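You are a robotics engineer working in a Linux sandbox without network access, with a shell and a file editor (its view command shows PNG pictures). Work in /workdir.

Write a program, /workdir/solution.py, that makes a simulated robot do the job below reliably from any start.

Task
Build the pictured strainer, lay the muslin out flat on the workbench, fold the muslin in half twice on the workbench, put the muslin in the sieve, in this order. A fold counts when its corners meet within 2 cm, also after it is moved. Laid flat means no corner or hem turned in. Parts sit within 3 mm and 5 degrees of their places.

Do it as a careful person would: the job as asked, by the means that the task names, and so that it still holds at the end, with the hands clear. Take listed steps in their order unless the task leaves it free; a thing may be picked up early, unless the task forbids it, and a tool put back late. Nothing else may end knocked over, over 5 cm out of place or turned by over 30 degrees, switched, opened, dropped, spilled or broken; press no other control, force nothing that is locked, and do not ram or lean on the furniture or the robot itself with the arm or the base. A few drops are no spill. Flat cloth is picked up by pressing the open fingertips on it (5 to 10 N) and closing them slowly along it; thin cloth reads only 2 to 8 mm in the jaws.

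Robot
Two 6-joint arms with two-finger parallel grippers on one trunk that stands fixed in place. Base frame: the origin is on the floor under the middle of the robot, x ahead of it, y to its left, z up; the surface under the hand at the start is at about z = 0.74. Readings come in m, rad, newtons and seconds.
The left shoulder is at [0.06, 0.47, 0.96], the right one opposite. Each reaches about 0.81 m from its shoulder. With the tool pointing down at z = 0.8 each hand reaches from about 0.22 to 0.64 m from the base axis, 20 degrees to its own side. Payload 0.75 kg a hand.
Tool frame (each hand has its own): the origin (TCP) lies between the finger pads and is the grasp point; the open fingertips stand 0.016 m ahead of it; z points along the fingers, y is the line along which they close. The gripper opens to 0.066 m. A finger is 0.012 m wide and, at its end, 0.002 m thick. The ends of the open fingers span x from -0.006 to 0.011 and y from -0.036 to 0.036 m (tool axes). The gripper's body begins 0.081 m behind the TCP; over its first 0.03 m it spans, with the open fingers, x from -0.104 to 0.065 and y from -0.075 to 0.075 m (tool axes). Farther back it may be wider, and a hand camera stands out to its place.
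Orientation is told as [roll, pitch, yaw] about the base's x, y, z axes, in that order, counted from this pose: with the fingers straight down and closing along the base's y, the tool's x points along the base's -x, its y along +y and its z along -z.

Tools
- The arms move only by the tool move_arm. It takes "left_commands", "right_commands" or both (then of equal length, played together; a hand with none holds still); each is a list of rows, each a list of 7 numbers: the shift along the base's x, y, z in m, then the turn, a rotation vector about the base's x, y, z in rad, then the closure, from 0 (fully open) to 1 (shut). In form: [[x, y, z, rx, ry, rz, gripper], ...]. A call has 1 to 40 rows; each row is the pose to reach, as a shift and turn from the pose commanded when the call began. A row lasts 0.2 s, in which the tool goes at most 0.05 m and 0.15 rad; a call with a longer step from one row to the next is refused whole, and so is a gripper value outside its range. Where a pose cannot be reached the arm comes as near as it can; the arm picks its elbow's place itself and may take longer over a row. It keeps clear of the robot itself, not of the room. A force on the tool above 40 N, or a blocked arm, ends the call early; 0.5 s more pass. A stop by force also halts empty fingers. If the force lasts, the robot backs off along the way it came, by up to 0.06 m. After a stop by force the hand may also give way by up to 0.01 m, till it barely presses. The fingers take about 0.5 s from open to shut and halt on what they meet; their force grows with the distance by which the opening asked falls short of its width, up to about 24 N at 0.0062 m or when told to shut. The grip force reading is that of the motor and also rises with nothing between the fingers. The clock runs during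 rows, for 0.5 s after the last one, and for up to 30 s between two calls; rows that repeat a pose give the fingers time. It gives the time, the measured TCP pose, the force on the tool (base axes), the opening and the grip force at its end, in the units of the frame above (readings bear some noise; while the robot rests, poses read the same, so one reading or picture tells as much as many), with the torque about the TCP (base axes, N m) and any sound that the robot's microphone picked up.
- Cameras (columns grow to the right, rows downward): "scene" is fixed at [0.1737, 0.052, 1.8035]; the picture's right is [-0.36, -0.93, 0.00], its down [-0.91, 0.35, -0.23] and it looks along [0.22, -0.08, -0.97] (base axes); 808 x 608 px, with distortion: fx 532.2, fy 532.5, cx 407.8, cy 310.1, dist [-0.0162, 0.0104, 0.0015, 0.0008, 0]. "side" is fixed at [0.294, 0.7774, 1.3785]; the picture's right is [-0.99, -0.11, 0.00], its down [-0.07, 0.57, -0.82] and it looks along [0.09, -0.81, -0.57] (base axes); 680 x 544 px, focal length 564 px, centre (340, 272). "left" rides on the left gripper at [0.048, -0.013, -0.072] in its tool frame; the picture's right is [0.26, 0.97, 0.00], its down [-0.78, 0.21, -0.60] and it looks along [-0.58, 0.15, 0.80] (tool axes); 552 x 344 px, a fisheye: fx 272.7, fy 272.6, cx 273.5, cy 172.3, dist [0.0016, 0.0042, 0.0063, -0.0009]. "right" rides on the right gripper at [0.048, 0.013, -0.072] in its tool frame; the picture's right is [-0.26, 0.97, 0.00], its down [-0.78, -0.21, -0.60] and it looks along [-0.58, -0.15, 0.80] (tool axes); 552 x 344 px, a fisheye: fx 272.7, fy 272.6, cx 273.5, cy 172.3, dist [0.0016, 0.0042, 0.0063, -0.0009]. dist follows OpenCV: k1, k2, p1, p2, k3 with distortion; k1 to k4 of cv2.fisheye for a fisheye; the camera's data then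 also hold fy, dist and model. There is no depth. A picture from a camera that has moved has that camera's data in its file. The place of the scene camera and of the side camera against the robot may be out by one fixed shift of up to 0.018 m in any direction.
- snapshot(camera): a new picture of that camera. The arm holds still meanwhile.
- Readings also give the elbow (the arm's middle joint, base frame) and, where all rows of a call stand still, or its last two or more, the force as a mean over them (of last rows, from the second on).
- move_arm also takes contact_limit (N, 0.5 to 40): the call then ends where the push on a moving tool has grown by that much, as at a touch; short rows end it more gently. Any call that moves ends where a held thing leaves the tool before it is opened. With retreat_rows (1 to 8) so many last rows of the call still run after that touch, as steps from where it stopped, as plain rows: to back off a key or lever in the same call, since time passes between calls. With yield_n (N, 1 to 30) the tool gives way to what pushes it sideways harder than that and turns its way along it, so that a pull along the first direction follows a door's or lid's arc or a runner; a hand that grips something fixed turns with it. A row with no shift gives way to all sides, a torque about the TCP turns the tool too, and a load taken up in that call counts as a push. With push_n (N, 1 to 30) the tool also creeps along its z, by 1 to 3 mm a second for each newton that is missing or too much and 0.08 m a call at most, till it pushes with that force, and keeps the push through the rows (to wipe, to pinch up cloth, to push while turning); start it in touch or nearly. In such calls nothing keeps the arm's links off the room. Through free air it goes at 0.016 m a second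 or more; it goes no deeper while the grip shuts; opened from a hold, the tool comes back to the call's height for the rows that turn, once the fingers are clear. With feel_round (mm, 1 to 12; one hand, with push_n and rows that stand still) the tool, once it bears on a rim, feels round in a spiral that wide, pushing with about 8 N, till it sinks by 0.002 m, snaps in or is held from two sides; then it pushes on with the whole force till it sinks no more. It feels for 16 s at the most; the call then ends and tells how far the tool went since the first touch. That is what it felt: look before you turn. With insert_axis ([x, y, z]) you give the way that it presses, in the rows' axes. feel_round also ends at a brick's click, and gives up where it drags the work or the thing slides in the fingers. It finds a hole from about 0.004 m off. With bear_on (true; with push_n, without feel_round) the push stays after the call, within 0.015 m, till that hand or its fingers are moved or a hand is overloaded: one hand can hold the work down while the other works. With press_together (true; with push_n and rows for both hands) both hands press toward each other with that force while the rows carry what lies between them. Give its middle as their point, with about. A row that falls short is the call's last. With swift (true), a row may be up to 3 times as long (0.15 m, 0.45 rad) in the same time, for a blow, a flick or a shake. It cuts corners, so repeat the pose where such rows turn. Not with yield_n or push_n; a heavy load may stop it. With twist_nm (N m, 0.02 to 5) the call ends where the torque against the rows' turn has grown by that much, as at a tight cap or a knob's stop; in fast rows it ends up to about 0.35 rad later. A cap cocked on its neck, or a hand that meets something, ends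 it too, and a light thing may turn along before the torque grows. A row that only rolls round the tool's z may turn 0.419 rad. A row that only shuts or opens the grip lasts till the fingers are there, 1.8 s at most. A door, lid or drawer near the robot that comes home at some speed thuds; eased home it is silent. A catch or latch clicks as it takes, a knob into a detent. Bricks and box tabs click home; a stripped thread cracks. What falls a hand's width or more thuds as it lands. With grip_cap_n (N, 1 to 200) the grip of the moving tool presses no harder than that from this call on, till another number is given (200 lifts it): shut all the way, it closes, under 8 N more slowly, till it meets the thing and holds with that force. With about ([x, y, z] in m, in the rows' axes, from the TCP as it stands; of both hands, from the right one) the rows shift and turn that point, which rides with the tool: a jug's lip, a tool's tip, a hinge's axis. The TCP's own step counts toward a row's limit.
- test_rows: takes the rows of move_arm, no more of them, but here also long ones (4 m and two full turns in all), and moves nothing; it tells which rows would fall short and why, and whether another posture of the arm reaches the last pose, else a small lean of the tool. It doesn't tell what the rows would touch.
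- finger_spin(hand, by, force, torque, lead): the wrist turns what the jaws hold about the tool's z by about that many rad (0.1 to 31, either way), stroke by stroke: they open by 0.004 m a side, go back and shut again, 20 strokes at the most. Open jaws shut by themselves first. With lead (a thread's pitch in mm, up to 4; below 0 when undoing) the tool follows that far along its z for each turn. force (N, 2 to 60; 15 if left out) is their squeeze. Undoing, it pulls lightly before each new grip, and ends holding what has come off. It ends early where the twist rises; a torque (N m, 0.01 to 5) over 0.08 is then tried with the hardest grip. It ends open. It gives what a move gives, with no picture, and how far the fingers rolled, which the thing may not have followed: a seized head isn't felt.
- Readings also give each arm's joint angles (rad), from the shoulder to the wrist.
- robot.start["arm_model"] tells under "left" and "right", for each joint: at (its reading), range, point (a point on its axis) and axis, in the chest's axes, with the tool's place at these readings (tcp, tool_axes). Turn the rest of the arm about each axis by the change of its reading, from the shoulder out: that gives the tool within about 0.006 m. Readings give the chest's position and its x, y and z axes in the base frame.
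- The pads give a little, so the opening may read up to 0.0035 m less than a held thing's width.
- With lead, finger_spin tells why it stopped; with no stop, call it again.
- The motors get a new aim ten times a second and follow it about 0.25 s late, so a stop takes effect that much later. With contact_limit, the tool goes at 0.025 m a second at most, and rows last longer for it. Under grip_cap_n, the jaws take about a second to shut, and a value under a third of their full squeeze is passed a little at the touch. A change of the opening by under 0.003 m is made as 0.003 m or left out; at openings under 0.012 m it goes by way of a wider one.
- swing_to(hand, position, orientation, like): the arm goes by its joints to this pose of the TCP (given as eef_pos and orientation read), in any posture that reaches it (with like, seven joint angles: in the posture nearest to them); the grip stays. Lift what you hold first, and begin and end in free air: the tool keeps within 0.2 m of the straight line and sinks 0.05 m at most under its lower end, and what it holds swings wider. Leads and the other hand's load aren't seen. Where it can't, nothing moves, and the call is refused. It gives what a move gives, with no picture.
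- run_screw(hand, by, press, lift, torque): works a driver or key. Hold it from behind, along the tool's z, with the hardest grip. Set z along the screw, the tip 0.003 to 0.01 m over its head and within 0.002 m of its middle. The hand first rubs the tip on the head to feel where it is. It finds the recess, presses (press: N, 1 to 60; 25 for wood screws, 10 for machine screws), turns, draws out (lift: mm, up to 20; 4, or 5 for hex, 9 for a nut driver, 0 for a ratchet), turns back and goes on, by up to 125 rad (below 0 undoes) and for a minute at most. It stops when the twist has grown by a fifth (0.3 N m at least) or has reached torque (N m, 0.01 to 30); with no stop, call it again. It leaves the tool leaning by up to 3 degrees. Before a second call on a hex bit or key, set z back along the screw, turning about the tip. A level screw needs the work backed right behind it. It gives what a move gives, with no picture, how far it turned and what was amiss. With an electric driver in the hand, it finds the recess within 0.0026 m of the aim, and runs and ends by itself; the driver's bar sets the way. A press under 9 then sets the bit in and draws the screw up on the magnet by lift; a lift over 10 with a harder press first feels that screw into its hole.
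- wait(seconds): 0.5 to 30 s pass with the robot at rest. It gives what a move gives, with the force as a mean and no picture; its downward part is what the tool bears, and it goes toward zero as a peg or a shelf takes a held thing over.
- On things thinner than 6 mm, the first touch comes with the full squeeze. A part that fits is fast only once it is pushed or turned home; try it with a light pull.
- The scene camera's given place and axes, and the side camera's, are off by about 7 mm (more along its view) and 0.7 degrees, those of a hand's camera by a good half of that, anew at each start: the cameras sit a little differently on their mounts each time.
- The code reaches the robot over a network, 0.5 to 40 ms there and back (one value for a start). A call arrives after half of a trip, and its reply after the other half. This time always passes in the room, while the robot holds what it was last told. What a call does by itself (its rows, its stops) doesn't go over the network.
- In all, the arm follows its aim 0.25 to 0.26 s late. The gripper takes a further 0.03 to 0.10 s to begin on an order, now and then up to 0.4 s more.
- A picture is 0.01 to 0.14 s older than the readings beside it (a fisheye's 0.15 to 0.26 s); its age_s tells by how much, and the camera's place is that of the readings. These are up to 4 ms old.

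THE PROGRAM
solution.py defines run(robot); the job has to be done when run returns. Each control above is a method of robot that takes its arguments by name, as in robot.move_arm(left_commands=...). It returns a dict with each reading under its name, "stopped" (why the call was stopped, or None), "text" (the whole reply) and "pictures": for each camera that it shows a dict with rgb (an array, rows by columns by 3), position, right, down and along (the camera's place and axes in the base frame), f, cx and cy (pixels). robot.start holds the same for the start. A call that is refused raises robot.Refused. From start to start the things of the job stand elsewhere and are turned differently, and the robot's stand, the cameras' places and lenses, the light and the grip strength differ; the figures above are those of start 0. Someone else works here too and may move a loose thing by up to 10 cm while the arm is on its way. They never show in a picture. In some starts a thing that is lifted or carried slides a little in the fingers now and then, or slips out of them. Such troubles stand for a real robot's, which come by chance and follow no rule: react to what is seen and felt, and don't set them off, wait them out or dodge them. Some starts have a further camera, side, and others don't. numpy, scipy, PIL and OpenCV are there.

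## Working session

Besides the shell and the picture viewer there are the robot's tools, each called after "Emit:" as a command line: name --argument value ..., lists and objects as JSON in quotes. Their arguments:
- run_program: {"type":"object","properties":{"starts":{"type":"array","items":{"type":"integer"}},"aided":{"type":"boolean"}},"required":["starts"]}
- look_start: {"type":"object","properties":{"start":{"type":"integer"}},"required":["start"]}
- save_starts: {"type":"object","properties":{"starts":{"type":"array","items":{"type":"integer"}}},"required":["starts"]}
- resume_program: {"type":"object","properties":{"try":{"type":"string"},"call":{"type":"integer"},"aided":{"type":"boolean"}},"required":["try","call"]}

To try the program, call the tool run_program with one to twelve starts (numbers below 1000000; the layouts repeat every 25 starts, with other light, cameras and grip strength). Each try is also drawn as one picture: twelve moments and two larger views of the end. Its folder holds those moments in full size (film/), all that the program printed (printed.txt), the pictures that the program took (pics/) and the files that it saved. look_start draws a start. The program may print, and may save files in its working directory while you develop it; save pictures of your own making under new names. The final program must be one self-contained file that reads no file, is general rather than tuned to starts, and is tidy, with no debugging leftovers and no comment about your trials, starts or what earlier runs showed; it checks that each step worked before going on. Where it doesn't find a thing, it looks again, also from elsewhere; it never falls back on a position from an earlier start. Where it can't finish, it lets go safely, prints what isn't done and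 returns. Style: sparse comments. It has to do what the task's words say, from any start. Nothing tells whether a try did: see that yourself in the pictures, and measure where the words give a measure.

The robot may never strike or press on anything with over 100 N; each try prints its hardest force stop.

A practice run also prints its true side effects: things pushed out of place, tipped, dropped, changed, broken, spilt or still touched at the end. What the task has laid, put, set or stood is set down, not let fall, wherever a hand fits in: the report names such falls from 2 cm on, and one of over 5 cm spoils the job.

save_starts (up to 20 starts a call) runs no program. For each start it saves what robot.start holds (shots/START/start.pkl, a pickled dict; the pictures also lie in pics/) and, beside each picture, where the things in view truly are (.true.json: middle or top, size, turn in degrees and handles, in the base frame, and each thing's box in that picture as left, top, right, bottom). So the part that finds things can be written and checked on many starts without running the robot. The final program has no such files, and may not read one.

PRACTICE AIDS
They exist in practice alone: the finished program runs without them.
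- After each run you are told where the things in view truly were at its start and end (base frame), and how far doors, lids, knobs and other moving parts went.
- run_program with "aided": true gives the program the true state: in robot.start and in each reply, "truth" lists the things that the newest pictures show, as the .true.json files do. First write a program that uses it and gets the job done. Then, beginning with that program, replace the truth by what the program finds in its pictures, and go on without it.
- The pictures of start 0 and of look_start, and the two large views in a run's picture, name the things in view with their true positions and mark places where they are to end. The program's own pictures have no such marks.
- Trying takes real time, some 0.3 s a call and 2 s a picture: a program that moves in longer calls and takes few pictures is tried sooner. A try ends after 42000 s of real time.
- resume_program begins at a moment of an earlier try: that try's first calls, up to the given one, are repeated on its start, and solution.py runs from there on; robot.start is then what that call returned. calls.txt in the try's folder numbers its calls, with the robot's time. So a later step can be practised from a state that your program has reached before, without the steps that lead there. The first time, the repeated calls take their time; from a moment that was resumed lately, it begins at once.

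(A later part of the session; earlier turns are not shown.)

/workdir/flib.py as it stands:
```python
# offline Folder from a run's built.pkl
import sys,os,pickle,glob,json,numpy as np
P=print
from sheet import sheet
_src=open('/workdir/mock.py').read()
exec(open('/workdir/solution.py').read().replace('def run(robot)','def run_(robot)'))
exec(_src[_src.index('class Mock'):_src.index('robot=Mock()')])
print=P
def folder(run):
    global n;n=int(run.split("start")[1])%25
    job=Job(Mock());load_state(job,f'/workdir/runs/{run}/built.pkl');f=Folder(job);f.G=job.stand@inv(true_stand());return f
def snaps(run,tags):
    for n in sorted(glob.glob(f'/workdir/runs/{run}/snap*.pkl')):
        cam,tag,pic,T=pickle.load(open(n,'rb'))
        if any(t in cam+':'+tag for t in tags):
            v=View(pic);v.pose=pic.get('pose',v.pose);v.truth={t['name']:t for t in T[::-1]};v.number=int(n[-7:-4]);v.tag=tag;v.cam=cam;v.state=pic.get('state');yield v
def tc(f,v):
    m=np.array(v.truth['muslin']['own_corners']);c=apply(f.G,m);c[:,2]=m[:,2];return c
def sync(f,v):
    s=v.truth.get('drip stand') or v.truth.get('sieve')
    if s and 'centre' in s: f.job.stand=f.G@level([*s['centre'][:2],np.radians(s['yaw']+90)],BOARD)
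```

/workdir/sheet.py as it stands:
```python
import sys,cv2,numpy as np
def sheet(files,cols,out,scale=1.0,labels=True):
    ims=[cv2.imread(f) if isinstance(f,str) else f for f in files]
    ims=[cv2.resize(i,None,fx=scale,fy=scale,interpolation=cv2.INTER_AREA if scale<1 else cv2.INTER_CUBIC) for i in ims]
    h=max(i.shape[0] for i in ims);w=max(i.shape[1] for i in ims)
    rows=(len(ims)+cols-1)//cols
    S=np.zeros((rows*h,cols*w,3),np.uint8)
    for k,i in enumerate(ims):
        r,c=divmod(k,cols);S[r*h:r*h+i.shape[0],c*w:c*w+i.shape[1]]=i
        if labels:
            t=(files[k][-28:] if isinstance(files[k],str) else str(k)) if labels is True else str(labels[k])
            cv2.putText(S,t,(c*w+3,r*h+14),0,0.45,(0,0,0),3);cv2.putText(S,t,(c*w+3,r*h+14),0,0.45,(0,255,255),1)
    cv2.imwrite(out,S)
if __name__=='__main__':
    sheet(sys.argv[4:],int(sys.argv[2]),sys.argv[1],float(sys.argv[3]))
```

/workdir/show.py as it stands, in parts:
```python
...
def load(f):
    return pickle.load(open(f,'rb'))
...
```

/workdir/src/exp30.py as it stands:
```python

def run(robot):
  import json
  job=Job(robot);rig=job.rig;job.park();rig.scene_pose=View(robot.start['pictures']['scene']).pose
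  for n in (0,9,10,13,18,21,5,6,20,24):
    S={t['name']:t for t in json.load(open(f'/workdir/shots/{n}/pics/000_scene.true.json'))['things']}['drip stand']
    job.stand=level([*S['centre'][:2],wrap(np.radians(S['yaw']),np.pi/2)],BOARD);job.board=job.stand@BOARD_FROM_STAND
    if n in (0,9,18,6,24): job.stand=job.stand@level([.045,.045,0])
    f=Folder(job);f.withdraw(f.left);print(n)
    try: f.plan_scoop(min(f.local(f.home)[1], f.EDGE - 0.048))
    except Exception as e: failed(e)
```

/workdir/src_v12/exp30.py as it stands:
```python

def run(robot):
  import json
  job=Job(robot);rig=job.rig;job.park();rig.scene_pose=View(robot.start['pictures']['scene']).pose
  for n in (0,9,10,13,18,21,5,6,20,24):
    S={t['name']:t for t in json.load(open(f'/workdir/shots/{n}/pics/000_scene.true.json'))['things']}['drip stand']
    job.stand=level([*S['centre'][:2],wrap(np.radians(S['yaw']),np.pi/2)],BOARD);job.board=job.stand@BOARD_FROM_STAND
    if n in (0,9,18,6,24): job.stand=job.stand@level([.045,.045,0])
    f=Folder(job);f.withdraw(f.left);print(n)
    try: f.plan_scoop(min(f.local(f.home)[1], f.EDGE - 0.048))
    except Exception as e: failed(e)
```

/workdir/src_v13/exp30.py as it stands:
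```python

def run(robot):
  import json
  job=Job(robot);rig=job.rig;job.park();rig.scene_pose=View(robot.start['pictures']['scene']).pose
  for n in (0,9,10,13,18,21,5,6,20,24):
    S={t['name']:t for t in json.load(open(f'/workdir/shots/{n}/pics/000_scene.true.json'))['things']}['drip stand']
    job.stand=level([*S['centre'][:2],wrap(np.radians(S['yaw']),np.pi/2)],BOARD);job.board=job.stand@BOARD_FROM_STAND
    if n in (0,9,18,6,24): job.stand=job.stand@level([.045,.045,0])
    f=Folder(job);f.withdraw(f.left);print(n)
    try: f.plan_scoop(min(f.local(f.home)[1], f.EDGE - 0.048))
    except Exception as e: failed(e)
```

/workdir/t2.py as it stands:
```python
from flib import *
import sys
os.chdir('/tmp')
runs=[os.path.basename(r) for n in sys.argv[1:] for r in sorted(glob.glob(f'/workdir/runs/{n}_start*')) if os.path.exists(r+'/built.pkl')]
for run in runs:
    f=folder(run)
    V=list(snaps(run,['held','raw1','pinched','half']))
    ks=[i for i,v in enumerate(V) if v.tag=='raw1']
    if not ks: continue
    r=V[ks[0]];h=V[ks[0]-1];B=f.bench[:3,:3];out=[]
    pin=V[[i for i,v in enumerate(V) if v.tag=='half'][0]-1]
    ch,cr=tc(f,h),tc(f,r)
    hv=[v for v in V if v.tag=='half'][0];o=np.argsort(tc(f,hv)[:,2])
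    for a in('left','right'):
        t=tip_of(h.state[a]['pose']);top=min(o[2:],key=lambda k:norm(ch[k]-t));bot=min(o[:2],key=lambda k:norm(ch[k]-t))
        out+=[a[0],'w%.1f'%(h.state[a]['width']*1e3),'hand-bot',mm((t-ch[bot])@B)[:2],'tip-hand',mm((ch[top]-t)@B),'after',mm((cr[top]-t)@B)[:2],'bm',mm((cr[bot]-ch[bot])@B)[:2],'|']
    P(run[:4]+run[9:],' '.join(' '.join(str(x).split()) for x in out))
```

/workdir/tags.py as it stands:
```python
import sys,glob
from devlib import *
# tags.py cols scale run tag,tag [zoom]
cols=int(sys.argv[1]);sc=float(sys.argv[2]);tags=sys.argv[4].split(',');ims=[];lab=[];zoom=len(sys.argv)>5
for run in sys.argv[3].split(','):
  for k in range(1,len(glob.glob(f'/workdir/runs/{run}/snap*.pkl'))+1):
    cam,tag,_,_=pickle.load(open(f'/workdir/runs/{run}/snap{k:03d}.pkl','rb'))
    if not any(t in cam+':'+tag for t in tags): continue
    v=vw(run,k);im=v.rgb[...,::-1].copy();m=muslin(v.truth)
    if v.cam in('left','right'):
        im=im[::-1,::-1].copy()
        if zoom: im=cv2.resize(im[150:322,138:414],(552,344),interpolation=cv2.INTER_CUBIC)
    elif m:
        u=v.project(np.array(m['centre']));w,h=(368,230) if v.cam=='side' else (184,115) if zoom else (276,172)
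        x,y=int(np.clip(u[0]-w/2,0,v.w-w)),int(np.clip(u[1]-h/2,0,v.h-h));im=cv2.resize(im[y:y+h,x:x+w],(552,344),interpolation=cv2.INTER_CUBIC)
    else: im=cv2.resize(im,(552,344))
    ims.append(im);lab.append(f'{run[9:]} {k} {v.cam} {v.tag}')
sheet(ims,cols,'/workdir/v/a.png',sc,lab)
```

View /workdir/v/a.png

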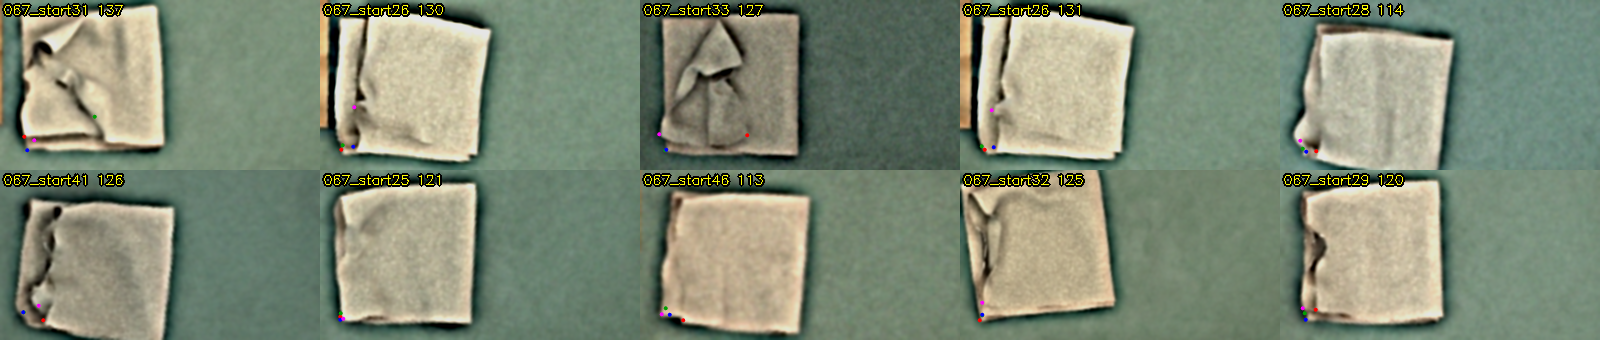

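```bash
cd /workdir; grep -n "track" src_v*/dev.py src/exp2[0-8].py src/exp30.py | grep -o "^[^:]*:\|track'\]*=[^;]*\]\|track=\[[^]]*\]" | tr '\n' ' ' | cut -c1-1500
```

```text
src_v10/dev.py: track=[(.05,.048),(.1,.042),(.135,.032)] src_v11/dev.py: track=[(.05,.048),(.1,.042),(.135,.032)] src_v12/dev.py: track=[(.05,.048),(.1,.042),(.135,.032)] src_v5/dev.py: track=[(.05,.048),(.1,.042),(.14,.032)] src_v6/dev.py: track=[(.05,.048),(.1,.042),(.14,.032)] src_v7/dev.py: track=[(.05,.048),(.1,.042),(.14,.032)] src_v8/dev.py: track=[(.05,.048),(.1,.042),(.14,.032)] src_v9/dev.py: track=[(.05,.048),(.1,.042),(.135,.032)] 
```

```bash
cd /workdir && python3 - <<'E'
import pickle,glob,numpy as np,cv2
from sheet import sheet
ims=[];lab=[]
for s in (31,33,28,41,46):
    S=[(int(f[-7:-4]),pickle.load(open(f,'rb'))) for f in sorted(glob.glob(f'runs/067_start{s}/snap*.pkl'))[90:]]
    k=[i for i,(n,x) in enumerate(S) if x[1]=='held2'][0]
    for i in (k-5,k-3,k-1):
        n,x=S[i];ims.append(x[2]['rgb'][::-1,::-1,::-1].copy());lab.append(f'{s} {n} {x[1]}')
    n,x=S[k-4];m=[t for t in x[3] if t['name']=='muslin'][0];b=m['box'] if 'box' in m else [v for kk,v in m.items() if 'box' in kk][0]
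    cx,cy=int((b[0]+b[2])/2),int((b[1]+b[3])/2);ims.append(cv2.resize(x[2]['rgb'][cy-57:cy+58,cx-92:cx+92,::-1],(552,344),interpolation=cv2.INTER_CUBIC));lab.append('half')
sheet(ims,4,'v/a.png',.62,lab)
E
```

```text
Traceback (most recent call last):
  File "<stdin>", line 9, in <module>
IndexError: list index out of range
```

View /workdir/v/a.png

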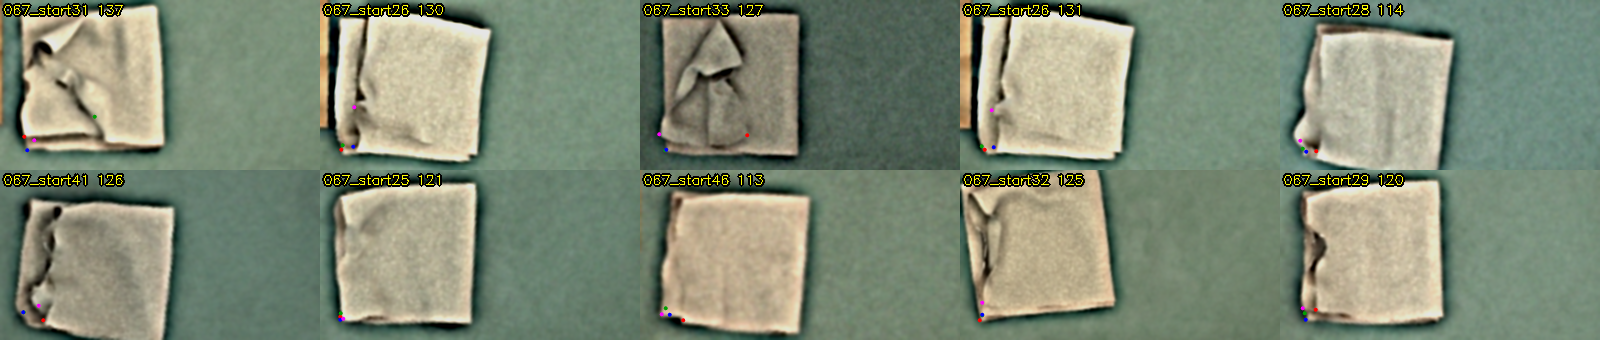

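```bash
cd /workdir && cat > f2.py <<'E'
import pickle,glob,sys,numpy as np,cv2
from sheet import sheet
ims=[];lab=[]
for s in sys.argv[2:]:
    S=[(int(f[-7:-4]),pickle.load(open(f,'rb'))) for f in sorted(glob.glob(f'runs/{sys.argv[1]}_start{s}/snap*.pkl'))]
    k=[i for i,(n,x) in enumerate(S) if x[1]=='held2'][0];p=max(i for i in range(k) if S[i][1][1]=='pinched')
    r=[i for i in range(p,k) if S[i][1][0]=='right']
    for i in r[:2]+r[-1:]:
        n,x=S[i];ims.append(x[2]['rgb'][::-1,::-1,::-1][110:,90:465].copy());lab.append(f'{s} {n} {x[1]}')
sheet(ims,6,'v/a.png',.68,lab)
E
python3 f2.py 067 31 33 28 41 46 25 29 32
```

```text
(no output)
```

View /workdir/v/a.png

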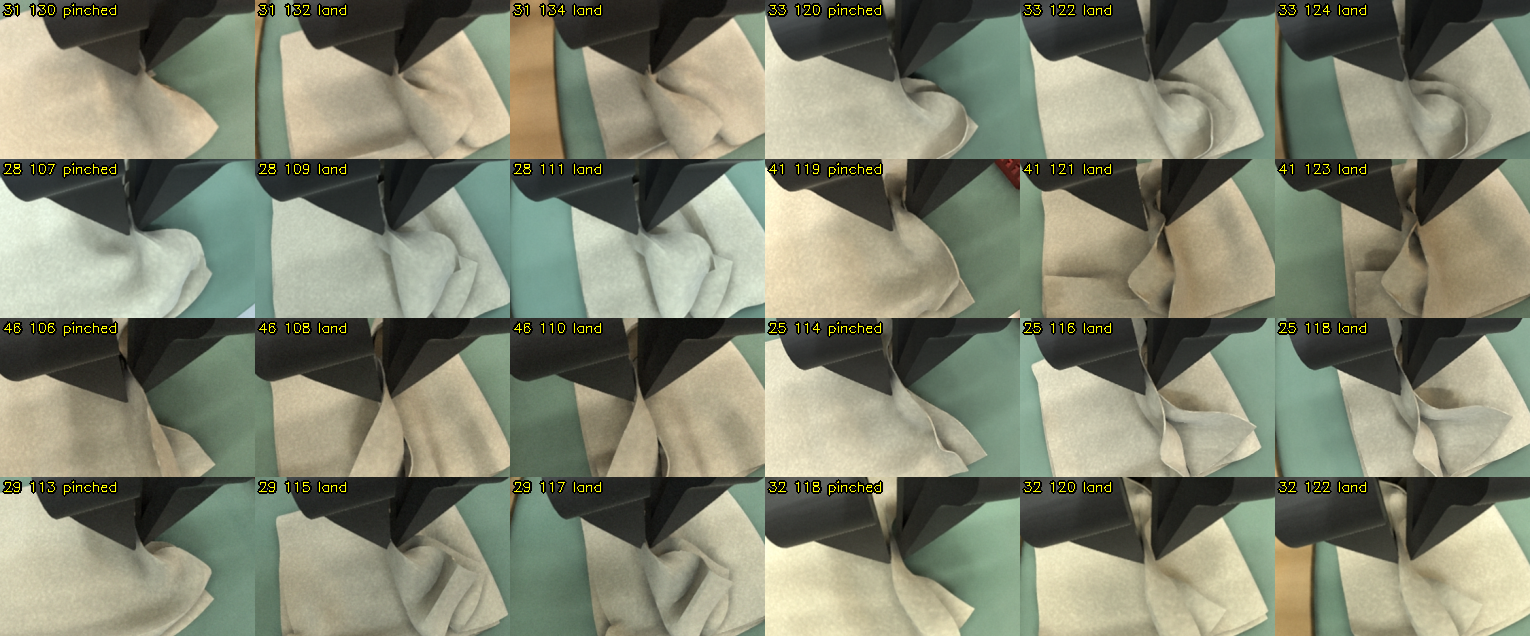

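```bash
cd /workdir && python3 t2.py 067 | sed -E 's/ bm \[[^]]*\]//g; s/hand-bot/hb/g; s/tip-hand/th/g'; for s in 26 34 40; do echo; echo "== $s"; grep -v -E "^strainer|land|held|slide|  low|half" runs/067_start$s/log.txt | sed '/RAW1/,$d' | tr -s ' ' | sed -E 's/stretch \[.*\]/str/; s/ f .*//' | cut -c1-90 | tr '\n' ';'; done; python3 tags.py 7 0.38 067_start34,067_start40 scene:state,scene:hang
```

```text
067_25 l w2.0 hb [ 9 -17] th [-1 16 4] after [-21 14] | r w2.2 hb [32 5] th [-8 -5 -6] after [-30 9] |
067_26 l w1.7 hb [ 15 -22] th [-13 14 1] after [-9 25] | r w1.4 hb [13 9] th [ 4 -13 12] after [-37 22] |
067_28 l w2.0 hb [ 3 -6] th [4 2 9] after [-7 1] | r w2.2 hb [30 7] th [ 0 -2 14] after [-18 1] |
067_29 l w2.0 hb [ 14 -11] th [ 2 13 4] after [-19 12] | r w1.8 hb [20 12] th [ 2 -16 1] after [-13 -15] |
067_31 l w2.1 hb [ 24 -10] th [ -7 12 -12] after [-14 3] | r w1.7 hb [16 5] th [ 6 -14 10] after [-10 -12] |
067_32 l w1.9 hb [ 29 -13] th [-11 6 -7] after [-24 10] | r w1.5 hb [21 8] th [ 0 -7 8] after [-27 -5] |
067_33 l w1.5 hb [ 12 -11] th [ 1 10 7] after [-12 9] | r w1.9 hb [29 7] th [ 4 -6 15] after [-19 -5] |
067_41 l w1.8 hb [ 5 -10] th [ 4 16 6] after [-9 13] | r w1.8 hb [28 11] th [ 2 -6 7] after [-14 -5] |
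067_46 l w2.1 hb [ 7 -18] th [1 6 0] after [-8 13] | r w1.8 hb [25 14] th [ 9 -19 27] after [-25 -1] |

== 26
built 241 home [-216 -142];state 258 0.22 # 89; spread 1; pinch H0 l2.2 t12 s-5 r2.2 t3 s5 # 95; str 236; hang [238 213];state 298 0.7 77/57z5 85/83z1 19/1z14 44/31z11 at [-10 52] # 98; iron;state 320 0.95 3/4z5 7/14z11 6/4z1 12/15z11 at [ -3 -24] # 99; turn; moved 1.0 [197 -30] 47; moved 0.99 [ 7 25] 6; moved 1.0 [3 8] 2;state 359 0.94 14/7z11 4/2z6 5/11z11 5/7z1 at [3 8] # 103; iron;state 379 0.97 12/7z10 2/2z6 3/10z11 3/6z1 at [18 3] # 104; moved 1.01 [2 9] 1;state 391 0.96 13/6z10 4/1z5 4/9z11 3/5z1 at [2 9] # 106; pinch H0 l1.7 t23 s12 r1.4 t14 s5 # 110;
== 34
built 221 home [-208 -142];state 239 0.21 # 79; spread 1; pinch H0 l1.4 t10 s-51 r1.8 t9 s5 # 86; str 234; hang [242 212]; SHORT 282.5 lead<lay<spread<flatten<work left row 1: the arm is stretched; s;state 295 0.79 58/31z9 77/86z12 4/5z1 18/18z17 at [-10 33] # 89; iron;state 318 0.97 9/3z3 4/8z13 3/5z1 19/20z17 at [ -9 -12] # 90; turn; moved 0.89 [ 87 -12] 48; moved 1.01 [-10 18] 2;state 348 0.98 21/24z17 7/4z3 2/4z13 3/6z1 at [-10 18] # 93; iron;state 369 0.99 20/21z16 7/4z2 3/6z14 2/7z1 at [-3 -9] # 94; wipe;state 382 0.99 14/11z16 7/3z2 0/6z13 2/7z1 at [-3 -9] # 95; relay -1 B; moved 1.02 [195 -18] 47; moved 1.02 [8 8] 3; moved 1.02 [6 5] 1; pinch H0 l0.0 t13 s97 r1.8 t10 s-5 # 102; pinch H1 l2.2 t17 s97 # 104; SLIP;state 469 0.31 # 105; spread -1; pinch T0 l1.9 t26 s108 r1.8 t66 s-5 # 110; str 243; hang [237 195]; SHORT 494.1 lead<lay<spread<flatten<work left row 13: joint 6 at its end (1 ;state 506 0.39 # 113; spread -1; pinch T0 l1.6 t72 s108 r1.6 t22 s-5 # 119; str 254; hang [174 220]; SHORT 550.7 lead<lay<spread<flatten<work left row 13: joint 6 at its end (1 ;state 563 0.65 102/193z7 92/111z1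 3/3z2 17/30z1 at [-71 21] # 122; iron;state 586 0.97 2/5z4 9/6z10 3/3z2 21/29z1 at [-12 -16] # 123; turn; moved 0.87 [111 -15] 54; moved 0.85 [32 9] 26; moved 0.91 [-23 12] 0;FAIL Failure('time') [('run', 2686), ('work', 2488), ('flatten', 2216), ('dev_state', 2608;DONE 631;
== 40
built 250 home [-216 -142];state 268 0.23 # 95; spread 1; pinch H0 l0.0 t11 s-5 r1.8 t7 s5 # 102; pinch H1 l1.8 t10 s1 # 104; SHORT 312.6 lead<hoist<lay<spread<flatte left row 16: the arm is stretched; ; str 254; hang [204 231]; SHORT 319.3 lead<lay<spread<flatten<work left row 1: the arm is stretched; s;state 344 0.47 # 107; spread -1; pinch T0 l0.0 t20 s74 r0.0 t58 s-5 # 113; pinch T1 l1.8 t28 s79 r2.1 t50 s-5 # 117; str 258; hang [236 135];state 403 0.7 86/97z10 99/73z7 6/9z4 3/3z4 at [-27 12] # 120; iron;state 426 0.95 7/5z1 4/4z10 9/8z4 3/2z1 at [-17 -31] # 121; moved 1.0 [-3 -1] -2;state 438 0.96 12/5z1 0/3z10 6/5z4 2/3z1 at [-3 0] # 123; relay 0 A; pinch H0 l0.0 t36 s7 r1.8 t23 s5 # 127; pinch H1 l1.8 t9 s17 # 129; str 245; hang [242 248]; SHORT 465.6 lead<lay<relay<flatten<work< left row 1: the arm is stretched; s;state 488 0.3 # 132; spread -1; pinch T0 l1.5 t22 s79 r2.1 t12 s-5 # 137; str 351; hang [253 244];state 528 0.51 89/12z7 126/359z4 84/8z4 10/15z1 at [9 5] # 140; spread 0; pinch T0 r1.8 t20 s0 # 143;state 556 0.32 # 144; spread 1; pinch H0 l8.4 t21 s12 r2.4 t7 s5 # 149; SLIP; SHORT 585.9 put_down<flatten<work<_run_c left row 6: the arm is stretched; s;state 596 0.26 # 150; spread -1; pinch T0 l1.8 t14 s91 r2.4 t19 s-5 # 156; str 260; hang [223 232];FAIL Failure('time') [('run', 2686), ('work', 2488), ('flatten', 2216), ('dev_state', 2608;DONE 655;
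```

View /workdir/v/a.png

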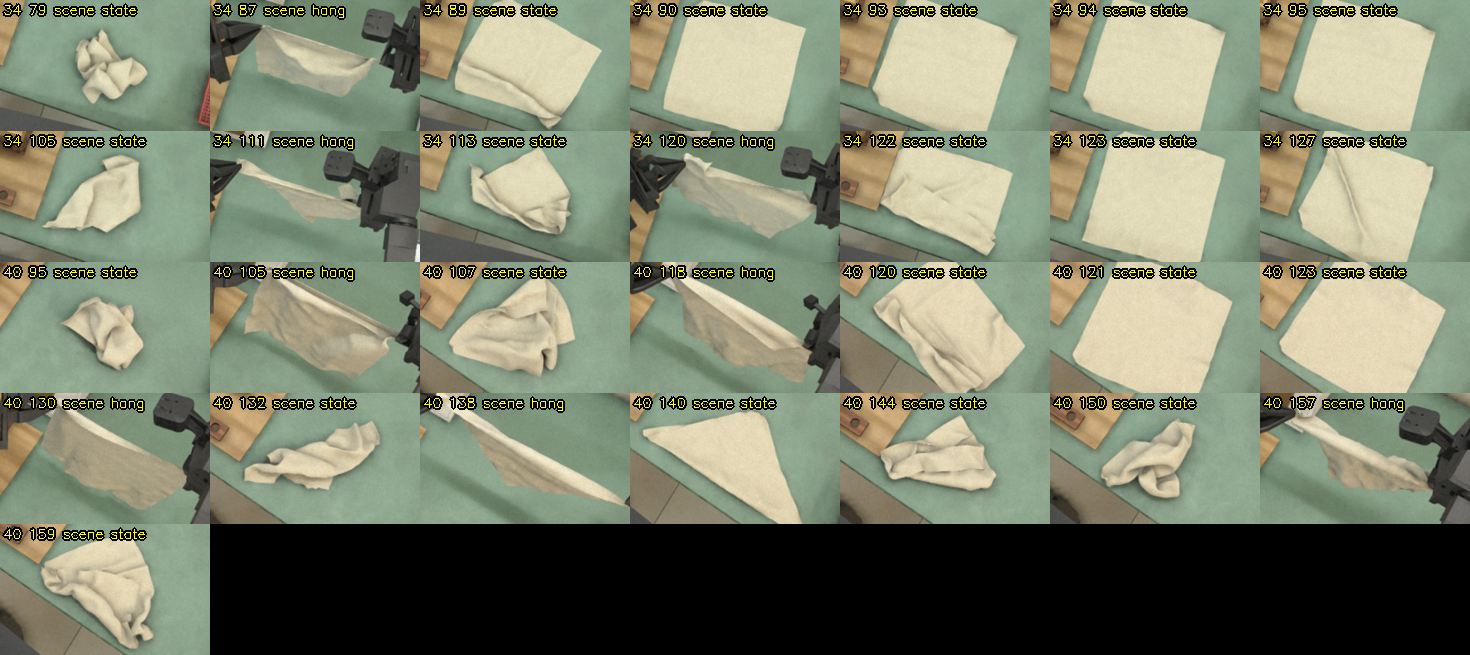

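```bash
cd /workdir && ls && wc -l src/* && cat mk.sh && cat src/main.py src/dev.py
```

```text
__pycache__
big.pkl
bl.sh
cl.sh
corners.npy
crops.py
devlib.py
e1.py
e2.py
e3.py
e4.py
e5.py
e6.py
e7.py
e8.py
e9.py
ed.py
eg.sh
f2.py
fake.py
flib.py
hands.py
heaps.pkl
last.sh
lg.sh
m3.sh
mk.sh
mock.py
mock2.py
mock3.py
mock3_all.py
mock3_main.py
mock3_one.py
mock3_stages.py
mock3_stages_old.py
pics
raw.py
rl.sh
runs
sheet.py
shots
show.py
smoke.py
smokeb.py
solution.py
src
src_v1
src_v10
src_v11
src_v12
src_v13
src_v2
src_v3
src_v4
src_v5
src_v6
src_v7
src_v8
src_v9
st.py
start0
states
t1.py
t10.py
t11.py
t12.py
t13.py
t14.py
t15.py
t16.py
t17.py
t18.py
t2.py
t20.py
t21.py
t22.py
t23.py
t24.py
t25.py
t26.py
t27.py
t28.py
t29.py
t3.py
t30.py
t31.py
t32.py
t33.py
t34.py
t35.py
t36.py
t37.py
t38.py
t39.py
t4.py
t40.py
t41.py
t42.py
t43.py
t44.py
t45.py
t46.py
t47.py
t48.py
t49.py
t5.py
t50.py
t51.py
t52.py
t53.py
t54.py
t55.py
t56.py
t57.py
t6.py
t60.py
t61.py
t62.py
t7.py
t8.py
t9.py
tags.py
tr.py
v
w.pkl
zt.py
   307 src/arm.py
    62 src/arm0.py
   162 src/base.py
   422 src/build.py
   124 src/calib.py
   154 src/cloth.py
   169 src/dev.py
   177 src/edges.py
    34 src/exp1.py
    33 src/exp10.py
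    16 src/exp11.py
    67 src/exp12.py
    31 src/exp13.py
    25 src/exp14.py
    68 src/exp15.py
    85 src/exp16.py
     5 src/exp17.py
    26 src/exp18.py
    27 src/exp19.py
    24 src/exp2.py
    16 src/exp20.py
    14 src/exp21.py
    30 src/exp22.py
    13 src/exp23.py
    27 src/exp24.py
    34 src/exp25.py
    10 src/exp26.py
    31 src/exp27.py
    26 src/exp28.py
    14 src/exp29.py
    18 src/exp3.py
    11 src/exp30.py
    16 src/exp4.py
    13 src/exp5.py
    20 src/exp6.py
     9 src/exp7.py
    67 src/exp8.py
    37 src/exp9.py
   742 src/fold.py
   464 src/fold_gather.py
   192 src/fold_old.py
   521 src/fold_roll.py
    54 src/job.py
    19 src/main.py
   192 src/parts.py
   171 src/reach.py
  4779 total
#!/bin/bash
cd /workdir; cat src/base.py src/edges.py src/arm.py src/reach.py src/parts.py src/calib.py $(ls src/cloth.py 2>/dev/null) src/job.py $(ls src/build.py src/fold.py 2>/dev/null) "$@" > solution.py; python3 -m py_compile solution.py


STEPS = ['building the strainer', 'laying the muslin out flat', 'folding it in half twice', 'putting it in the sieve']


def run(robot):
    job, worker = Job(robot), None
    try:
        for kind in Builder, Folder:
            worker = kind(job)
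            dev_begin(worker)
            worker.work()
    except Exception as trouble:
        failed(trouble)
        report(f"Not done: {', '.join(STEPS[job.done:])} ({trouble}).")
        for step in ([worker.put_down] if worker else []) + [job.park]:
                step()
    dev_end(job)


import pickle, os
np.set_printoptions(linewidth=200, suppress=True, precision=4)
LOG=[]
KNOWN={}
def print(*a):
    with open('log.txt','a') as f: f.write(' '.join(str(x) for x in a)+'\n')
def note_truth(T):
    legs=[t for t in T if t['name']=='bamboo leg']
    if legs: KNOWN['legs']=legs
    KNOWN.update({t['name']:t for t in T[::-1]})
_look=Rig.look
def look(self,arm=None,tag=''):
    name=arm.name if arm else 'scene'
    r=self.robot.snapshot(camera=name);T=r.get('truth') or []
    if not KNOWN: note_truth(self.robot.start.get('truth') or [])
    note_truth(T)
    view=View(r['pictures'][name])
    if arm: view.pose=arm.pose@arm.mount
    elif self.scene_pose is not None: view.pose=self.scene_pose
    import sys
    tag=tag or sys._getframe(1).f_code.co_name
    LOG.append(1);view.number=len(LOG);view.truth=T
    state={a.name:dict(pose=a.pose,q=a.q,errors=a.errors,mount=a.mount,width=a.width) for a in self.arms}
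    pickle.dump((name,tag,dict(r['pictures'][name],pose=view.pose,state=state,calls=CALLS[0]),T),open('snap%03d.pkl'%len(LOG),'wb'))
    return view
Rig.look=look
def side(rig,tag=''):
    try: r=rig.robot.snapshot(camera='side')
    except rig.robot.Refused: return
    LOG.append(1);pickle.dump(('side',tag,r['pictures']['side'],r.get('truth') or []),open('snap%03d.pkl'%len(LOG),'wb'))
CALLS=[0]
_take=Rig.take
def take(self,reply):
    self.clock=reply['clock']
    import re,sys
    where=[]
    fr=sys._getframe(1)
    while fr: where.append(fr.f_code.co_name);fr=fr.f_back
    where='<'.join(w for w in where if w not in('send','play','move','go','travel','run','<module>'))[:28]
    if reply['stopped']: print('   STOP',round(reply['clock'],1),where,reply['stopped'][8:52])
    for m in re.findall(r'(\w+) hand out of reach[^(]*\(([^)]*)',reply['text']): 
        if reply['clock']>DEV.get('short',0)+3: print('   SHORT',round(reply['clock'],1),where,m[0],m[1][:30])
        DEV['short']=reply['clock']
    return _take(self,reply)
Rig.take=take
def save_state(job,name='state.pkl'):
    pickle.dump(dict(arms={a.name:(a.errors,a.mount,a.nominal) for a in job.rig.arms},scene=job.rig.scene_pose,stand=job.stand,board=job.board,known=KNOWN),open(name,'wb'))
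def load_state(job,name):
    d=pickle.load(open(name,'rb'))
    for a in job.rig.arms: a.errors,a.mount,a.nominal=d['arms'][a.name]
    job.rig.scene_pose,job.stand,job.board=d['scene'],d['stand'],d['board'];KNOWN.update(d['known'])
def true_stand():
    s=KNOWN['drip stand'];return level([*s['centre'][:2],np.radians(s['yaw']+90)],BOARD)
def dev_leg(b,view,corner):
    if 'legs' not in KNOWN: return ''
    S=true_stand();want=np.array([corner[0]*.0875,corner[1]*.0875,SOCKET_FLOOR+LEG/2])
    d,t=min(((apply(inv(S),t['centre'])-want,t['tilt']) for t in KNOWN['legs']),key=lambda x:norm(x[0]))
    return 'TRUE',(d*1000).round(1),t
def dev_sieve(b,view):
    t=[t for t in view.truth if t['name']=='sieve' and 'centre' in t]
    if not t: return ''
    t=t[0];S=true_stand()
    return 'TRUE',(apply(inv(S),t['centre'])*1000).round(1),t['tilt'],wrap(t['yaw']-KNOWN['drip stand']['yaw'],90),t['foot_top_z']

def start_no():
    import re
    return int(re.search(r'start(\d+)',os.getcwd())[1])
def quick(job):
    name=f'/workdir/states/{start_no()}.pkl'
    if os.path.exists(name): load_state(job,name);job.park()
    else: job.calibrate();save_state(job)
def mus():
    m=KNOWN['muslin'];return np.array(m['own_corners']),m.get('lies_open')
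def true_corners(f):
    G=f.job.stand@inv(true_stand());c=apply(G,mus()[0]);c[:,2]=mus()[0][:,2];return c
def try_build(job):
    job.calibrate();save_state(job)
    b=Builder(job)
    try: b.legs();b.sieve()
    except Failure as e:
        print('FAIL',e);job.rig.jaws({a:0.06 for a in job.rig.arms});job.park()
    save_state(job,'built.pkl')
    print('end',job.rig.clock)
def mm(x): return np.round(np.asarray(x)*1000).astype(int)

import itertools
DEV={}
def ordered(f,box):
    c=true_corners(f);ways=[np.roll(c[::d],k,0) for d in (1,-1) for k in range(4)]
    return min(ways,key=lambda x:np.sum(np.minimum(norm(x[:,:2]-box),.15)))
def dev_pinch(f,grasps,how):
    for arm in grasps: f.rig.look(arm,'pinched')
    c=true_corners(f);name=[n+str(w.index(how)) for n,w in (('H',AT_HEM),('T',TOP_LAYER),('B',BOTH_LAYERS)) if how in w][0]
    print('  pinch',name,*[f'{a.name[0]}{a.width*1000:.1f} t{np.sort(mm(norm(c-a.tip)))[0]} s{np.degrees(f.grips[a].skew):.0f}' for a,(T,e) in grasps.items()],'#',len(LOG))
def dev_hang(f):
    f.rig.look(None,'hang');side(f.rig,'hang');c=true_corners(f);out=[]
    for a in f.rig.arms:
        i=np.argmin(norm(c-a.tip));b=min([(i+1)%4,(i-1)%4],key=lambda m:c[m,2]);out.append(norm(c[b]-a.tip))
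    print('  hang',mm(out),'f',*[round(float(np.dot(a.force[:2],f.leftward))) for a in f.rig.arms])
def dev_state(f,patch,box,flaws):
    if f.rig.clock>DEV.get('limit',1e9): raise Failure('time')
    if patch.area<.5*SIDE**2: return print('state',round(f.rig.clock),mus()[1],'#',len(LOG))
    c=ordered(f,box);d=norm(c[:,:2]-box-.004*unit(box.mean(0)-box))
    print('state',round(f.rig.clock),mus()[1],*[f'{mm(x)}/{mm(y)}z{mm(p[2]-BENCH)}' for x,y,p in zip(flaws,d,c)],'at',mm(f.local(box[0])-f.local(f.home)),'#',len(LOG))
def dev_half(f,tips,flaws,leads):
    c=true_corners(f);low=c[np.argsort(c[:,2])[:2]];low=low[np.argsort(-low[:,1])];p=np.array([t.p for t in tips])
    print('  half',mm(flaws),'lead',mm(leads),'w',mm(f.local(p[0])-f.local(f.home))[1],'off',mm(f.local(low[:,:2])-f.local(p)).ravel(),'#',len(LOG))
    DEV['low']=[int(np.argmin(norm(c-p))) for p in low]
def dev_save(job): save_state(job)
def dev_tips(f,tag):
    f.rig.look(None,tag);c=true_corners(f);a,b=DEV.get('low',(0,1));d=(b-a)%4;c=c[[a,(a-d)%4,(b+d)%4,b]];loc=f.local(c[:,:2])
    if tag.endswith('1'): print(tag.upper(),round(f.rig.clock),'L',mm(loc[1]-loc[0]),'R',mm(loc[2]-loc[3]),'z',mm(c[:,2]-BENCH),'#',len(LOG))
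    else: print(tag.upper(),round(f.rig.clock),mm(loc[0]-f.local(f.home if tag!='end' else f.job.stand[:2,3])),*mm(loc[1:]-loc[0]),'z',mm(c[:,2]-BENCH),'gap',mm(norm(loc[:,None]-loc).max()),mm(norm(c[:,None]-c).max()),'#',len(LOG))
def trace_build(*a):
    with open('build.txt','a') as f: f.write(' '.join(str(x) for x in a)+'\n')
def resumed(robot,run='031'):
    old=pickle.load(open(f'/workdir/shots/{start_no()%25}/start.pkl','rb'))
    robot.start['pictures']=old['pictures']
    for k in old: robot.start.setdefault(k,old[k])
    job=Job(robot);load_state(job,f'/workdir/runs/{run}_start{start_no()}/built.pkl')
    f=Folder(job);job.rig.clock=0
    f.follow_strainer();f.home=f.choose_home();f.withdraw()
    return f
def measure(f,xy):
    arm=f.right;T=f.hands.stances({arm:f.wish(arm,xy,0.0)})[arm];f.visit({arm:shifted(T,0.03*UP)},grip=0.9);f.rig.go(arm,shifted(T,0.008*UP),step=0.015);z=[]
    for n in (5,15):
        f.rig.play({arm:[T]*3},forces={arm:[-0.7*n*UP,-n*UP,-n*UP]},dogged=True);z.append(round((arm.tip[2]-BENCH)*1000,1))
    f.rig.go(arm,shifted(T,0.03*UP),step=0.015,gain=0);return [float(x) for x in z]

def dev_held(f):
    for a in f.rig.arms: f.rig.look(a,'held')
    c=true_corners(f);B=f.bench[:3,:3]
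    print('  held',*[a.name[0]+' '+' '.join(str(mm((p-a.tip)@B)) for p in c[np.argsort(c[:,2])] if norm(p-a.tip)<.07) for a in f.rig.arms])
def dev_inspect(f,box,ks,tag):
    ends={arm:Corner(box[k],unit(box.mean(0)-box[k] if len(ks)<2 else unit(box[k-1]-box[k])+unit(box[k-3]-box[k])),slant=arm.side*np.pi/4*(len(ks)>1)) for arm,k in ks.items()}
    if not f.can_pinch(ends): return print('  no inspect')
    f.visit({arm:shifted(T,0.04*UP-0.02*at(T[:2,2],0.0)-0.017*e) for arm,(T,e) in f.grasps(ends,AT_HEM[0]).items()},grip=0.0)
    for arm in ends: f.rig.look(arm,tag)
    f.withdraw(*ends)
def layers(f):
    c=true_corners(f);a,b=DEV.get('low',(0,1));d=(b-a)%4;return c[[a,(a-d)%4,(b+d)%4,b]]
def dev_low(f,spot):
    a=f.left;f.rig.look(a,'low');p=apply(a.pose,[0,a.width/2,TIP]);print('  low',mm([*(f.local(p[:2])-spot),p[2]-BENCH]),'tips',*[mm([*(f.local(c[:2])-spot),c[2]-BENCH]) for c in layers(f)])
def dev_scooped(f):
    a=f.left;f.rig.look(a,'pinched')
    print('  scooped',round(a.width*1000,1),*[mm((p-a.tip)@a.pose[:3,:3]) for p in layers(f)],'#',len(LOG))
def dev_jut(f,tip,goal,box):
    print('  jutted',mm(f.local(tip)-f.local(goal)),'true',mm(f.local(layers(f)[0,:2])-f.local(goal)),round(np.degrees(heading(box[1]-box[0])-heading(-f.leftward))),'#',len(LOG))
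def endgame(f):
    f.second_fold();dev_tips(f,'fold2')
    f.pick_up();f.carry();f.rig.look(f.left,'inspect3');f.withdraw();dev_tips(f,'end');print('DONE',f.in_sieve())
    trace_build('  end', dev_sieve(None, f.rig.look()), [dev_leg(None, None, c)[1:] for c in CORNERS])
def from_strip(robot,run):
    f=resumed(robot,run);c=true_corners(f);o=np.argsort(-c[:,1]);a=min(o[:2],key=lambda k:c[k,2]);DEV['low']=[a,[k for k in o[2:] if (k-a)%2][0]]
    dev_tips(f,'fold1');return f
def dev_count():
    DEV['count']=DEV.get('count',0)+1;return True
def failed(e):
    import traceback;print('FAIL',repr(e),[(x.name,x.lineno) for x in traceback.extract_tb(e.__traceback__)])

report=print
def dev_begin(w):
    if isinstance(w,Folder):
        save_state(w.job,'built.pkl');print('built',round(w.rig.clock),'home',mm(w.local(w.home)));DEV['limit']=w.rig.clock+LIMIT
def dev_end(job):
    print('DONE',round(job.rig.clock));trace_build('  end', dev_sieve(None, job.rig.look()), [dev_leg(None, None, c)[1:] for c in CORNERS])
LIMIT=380
```

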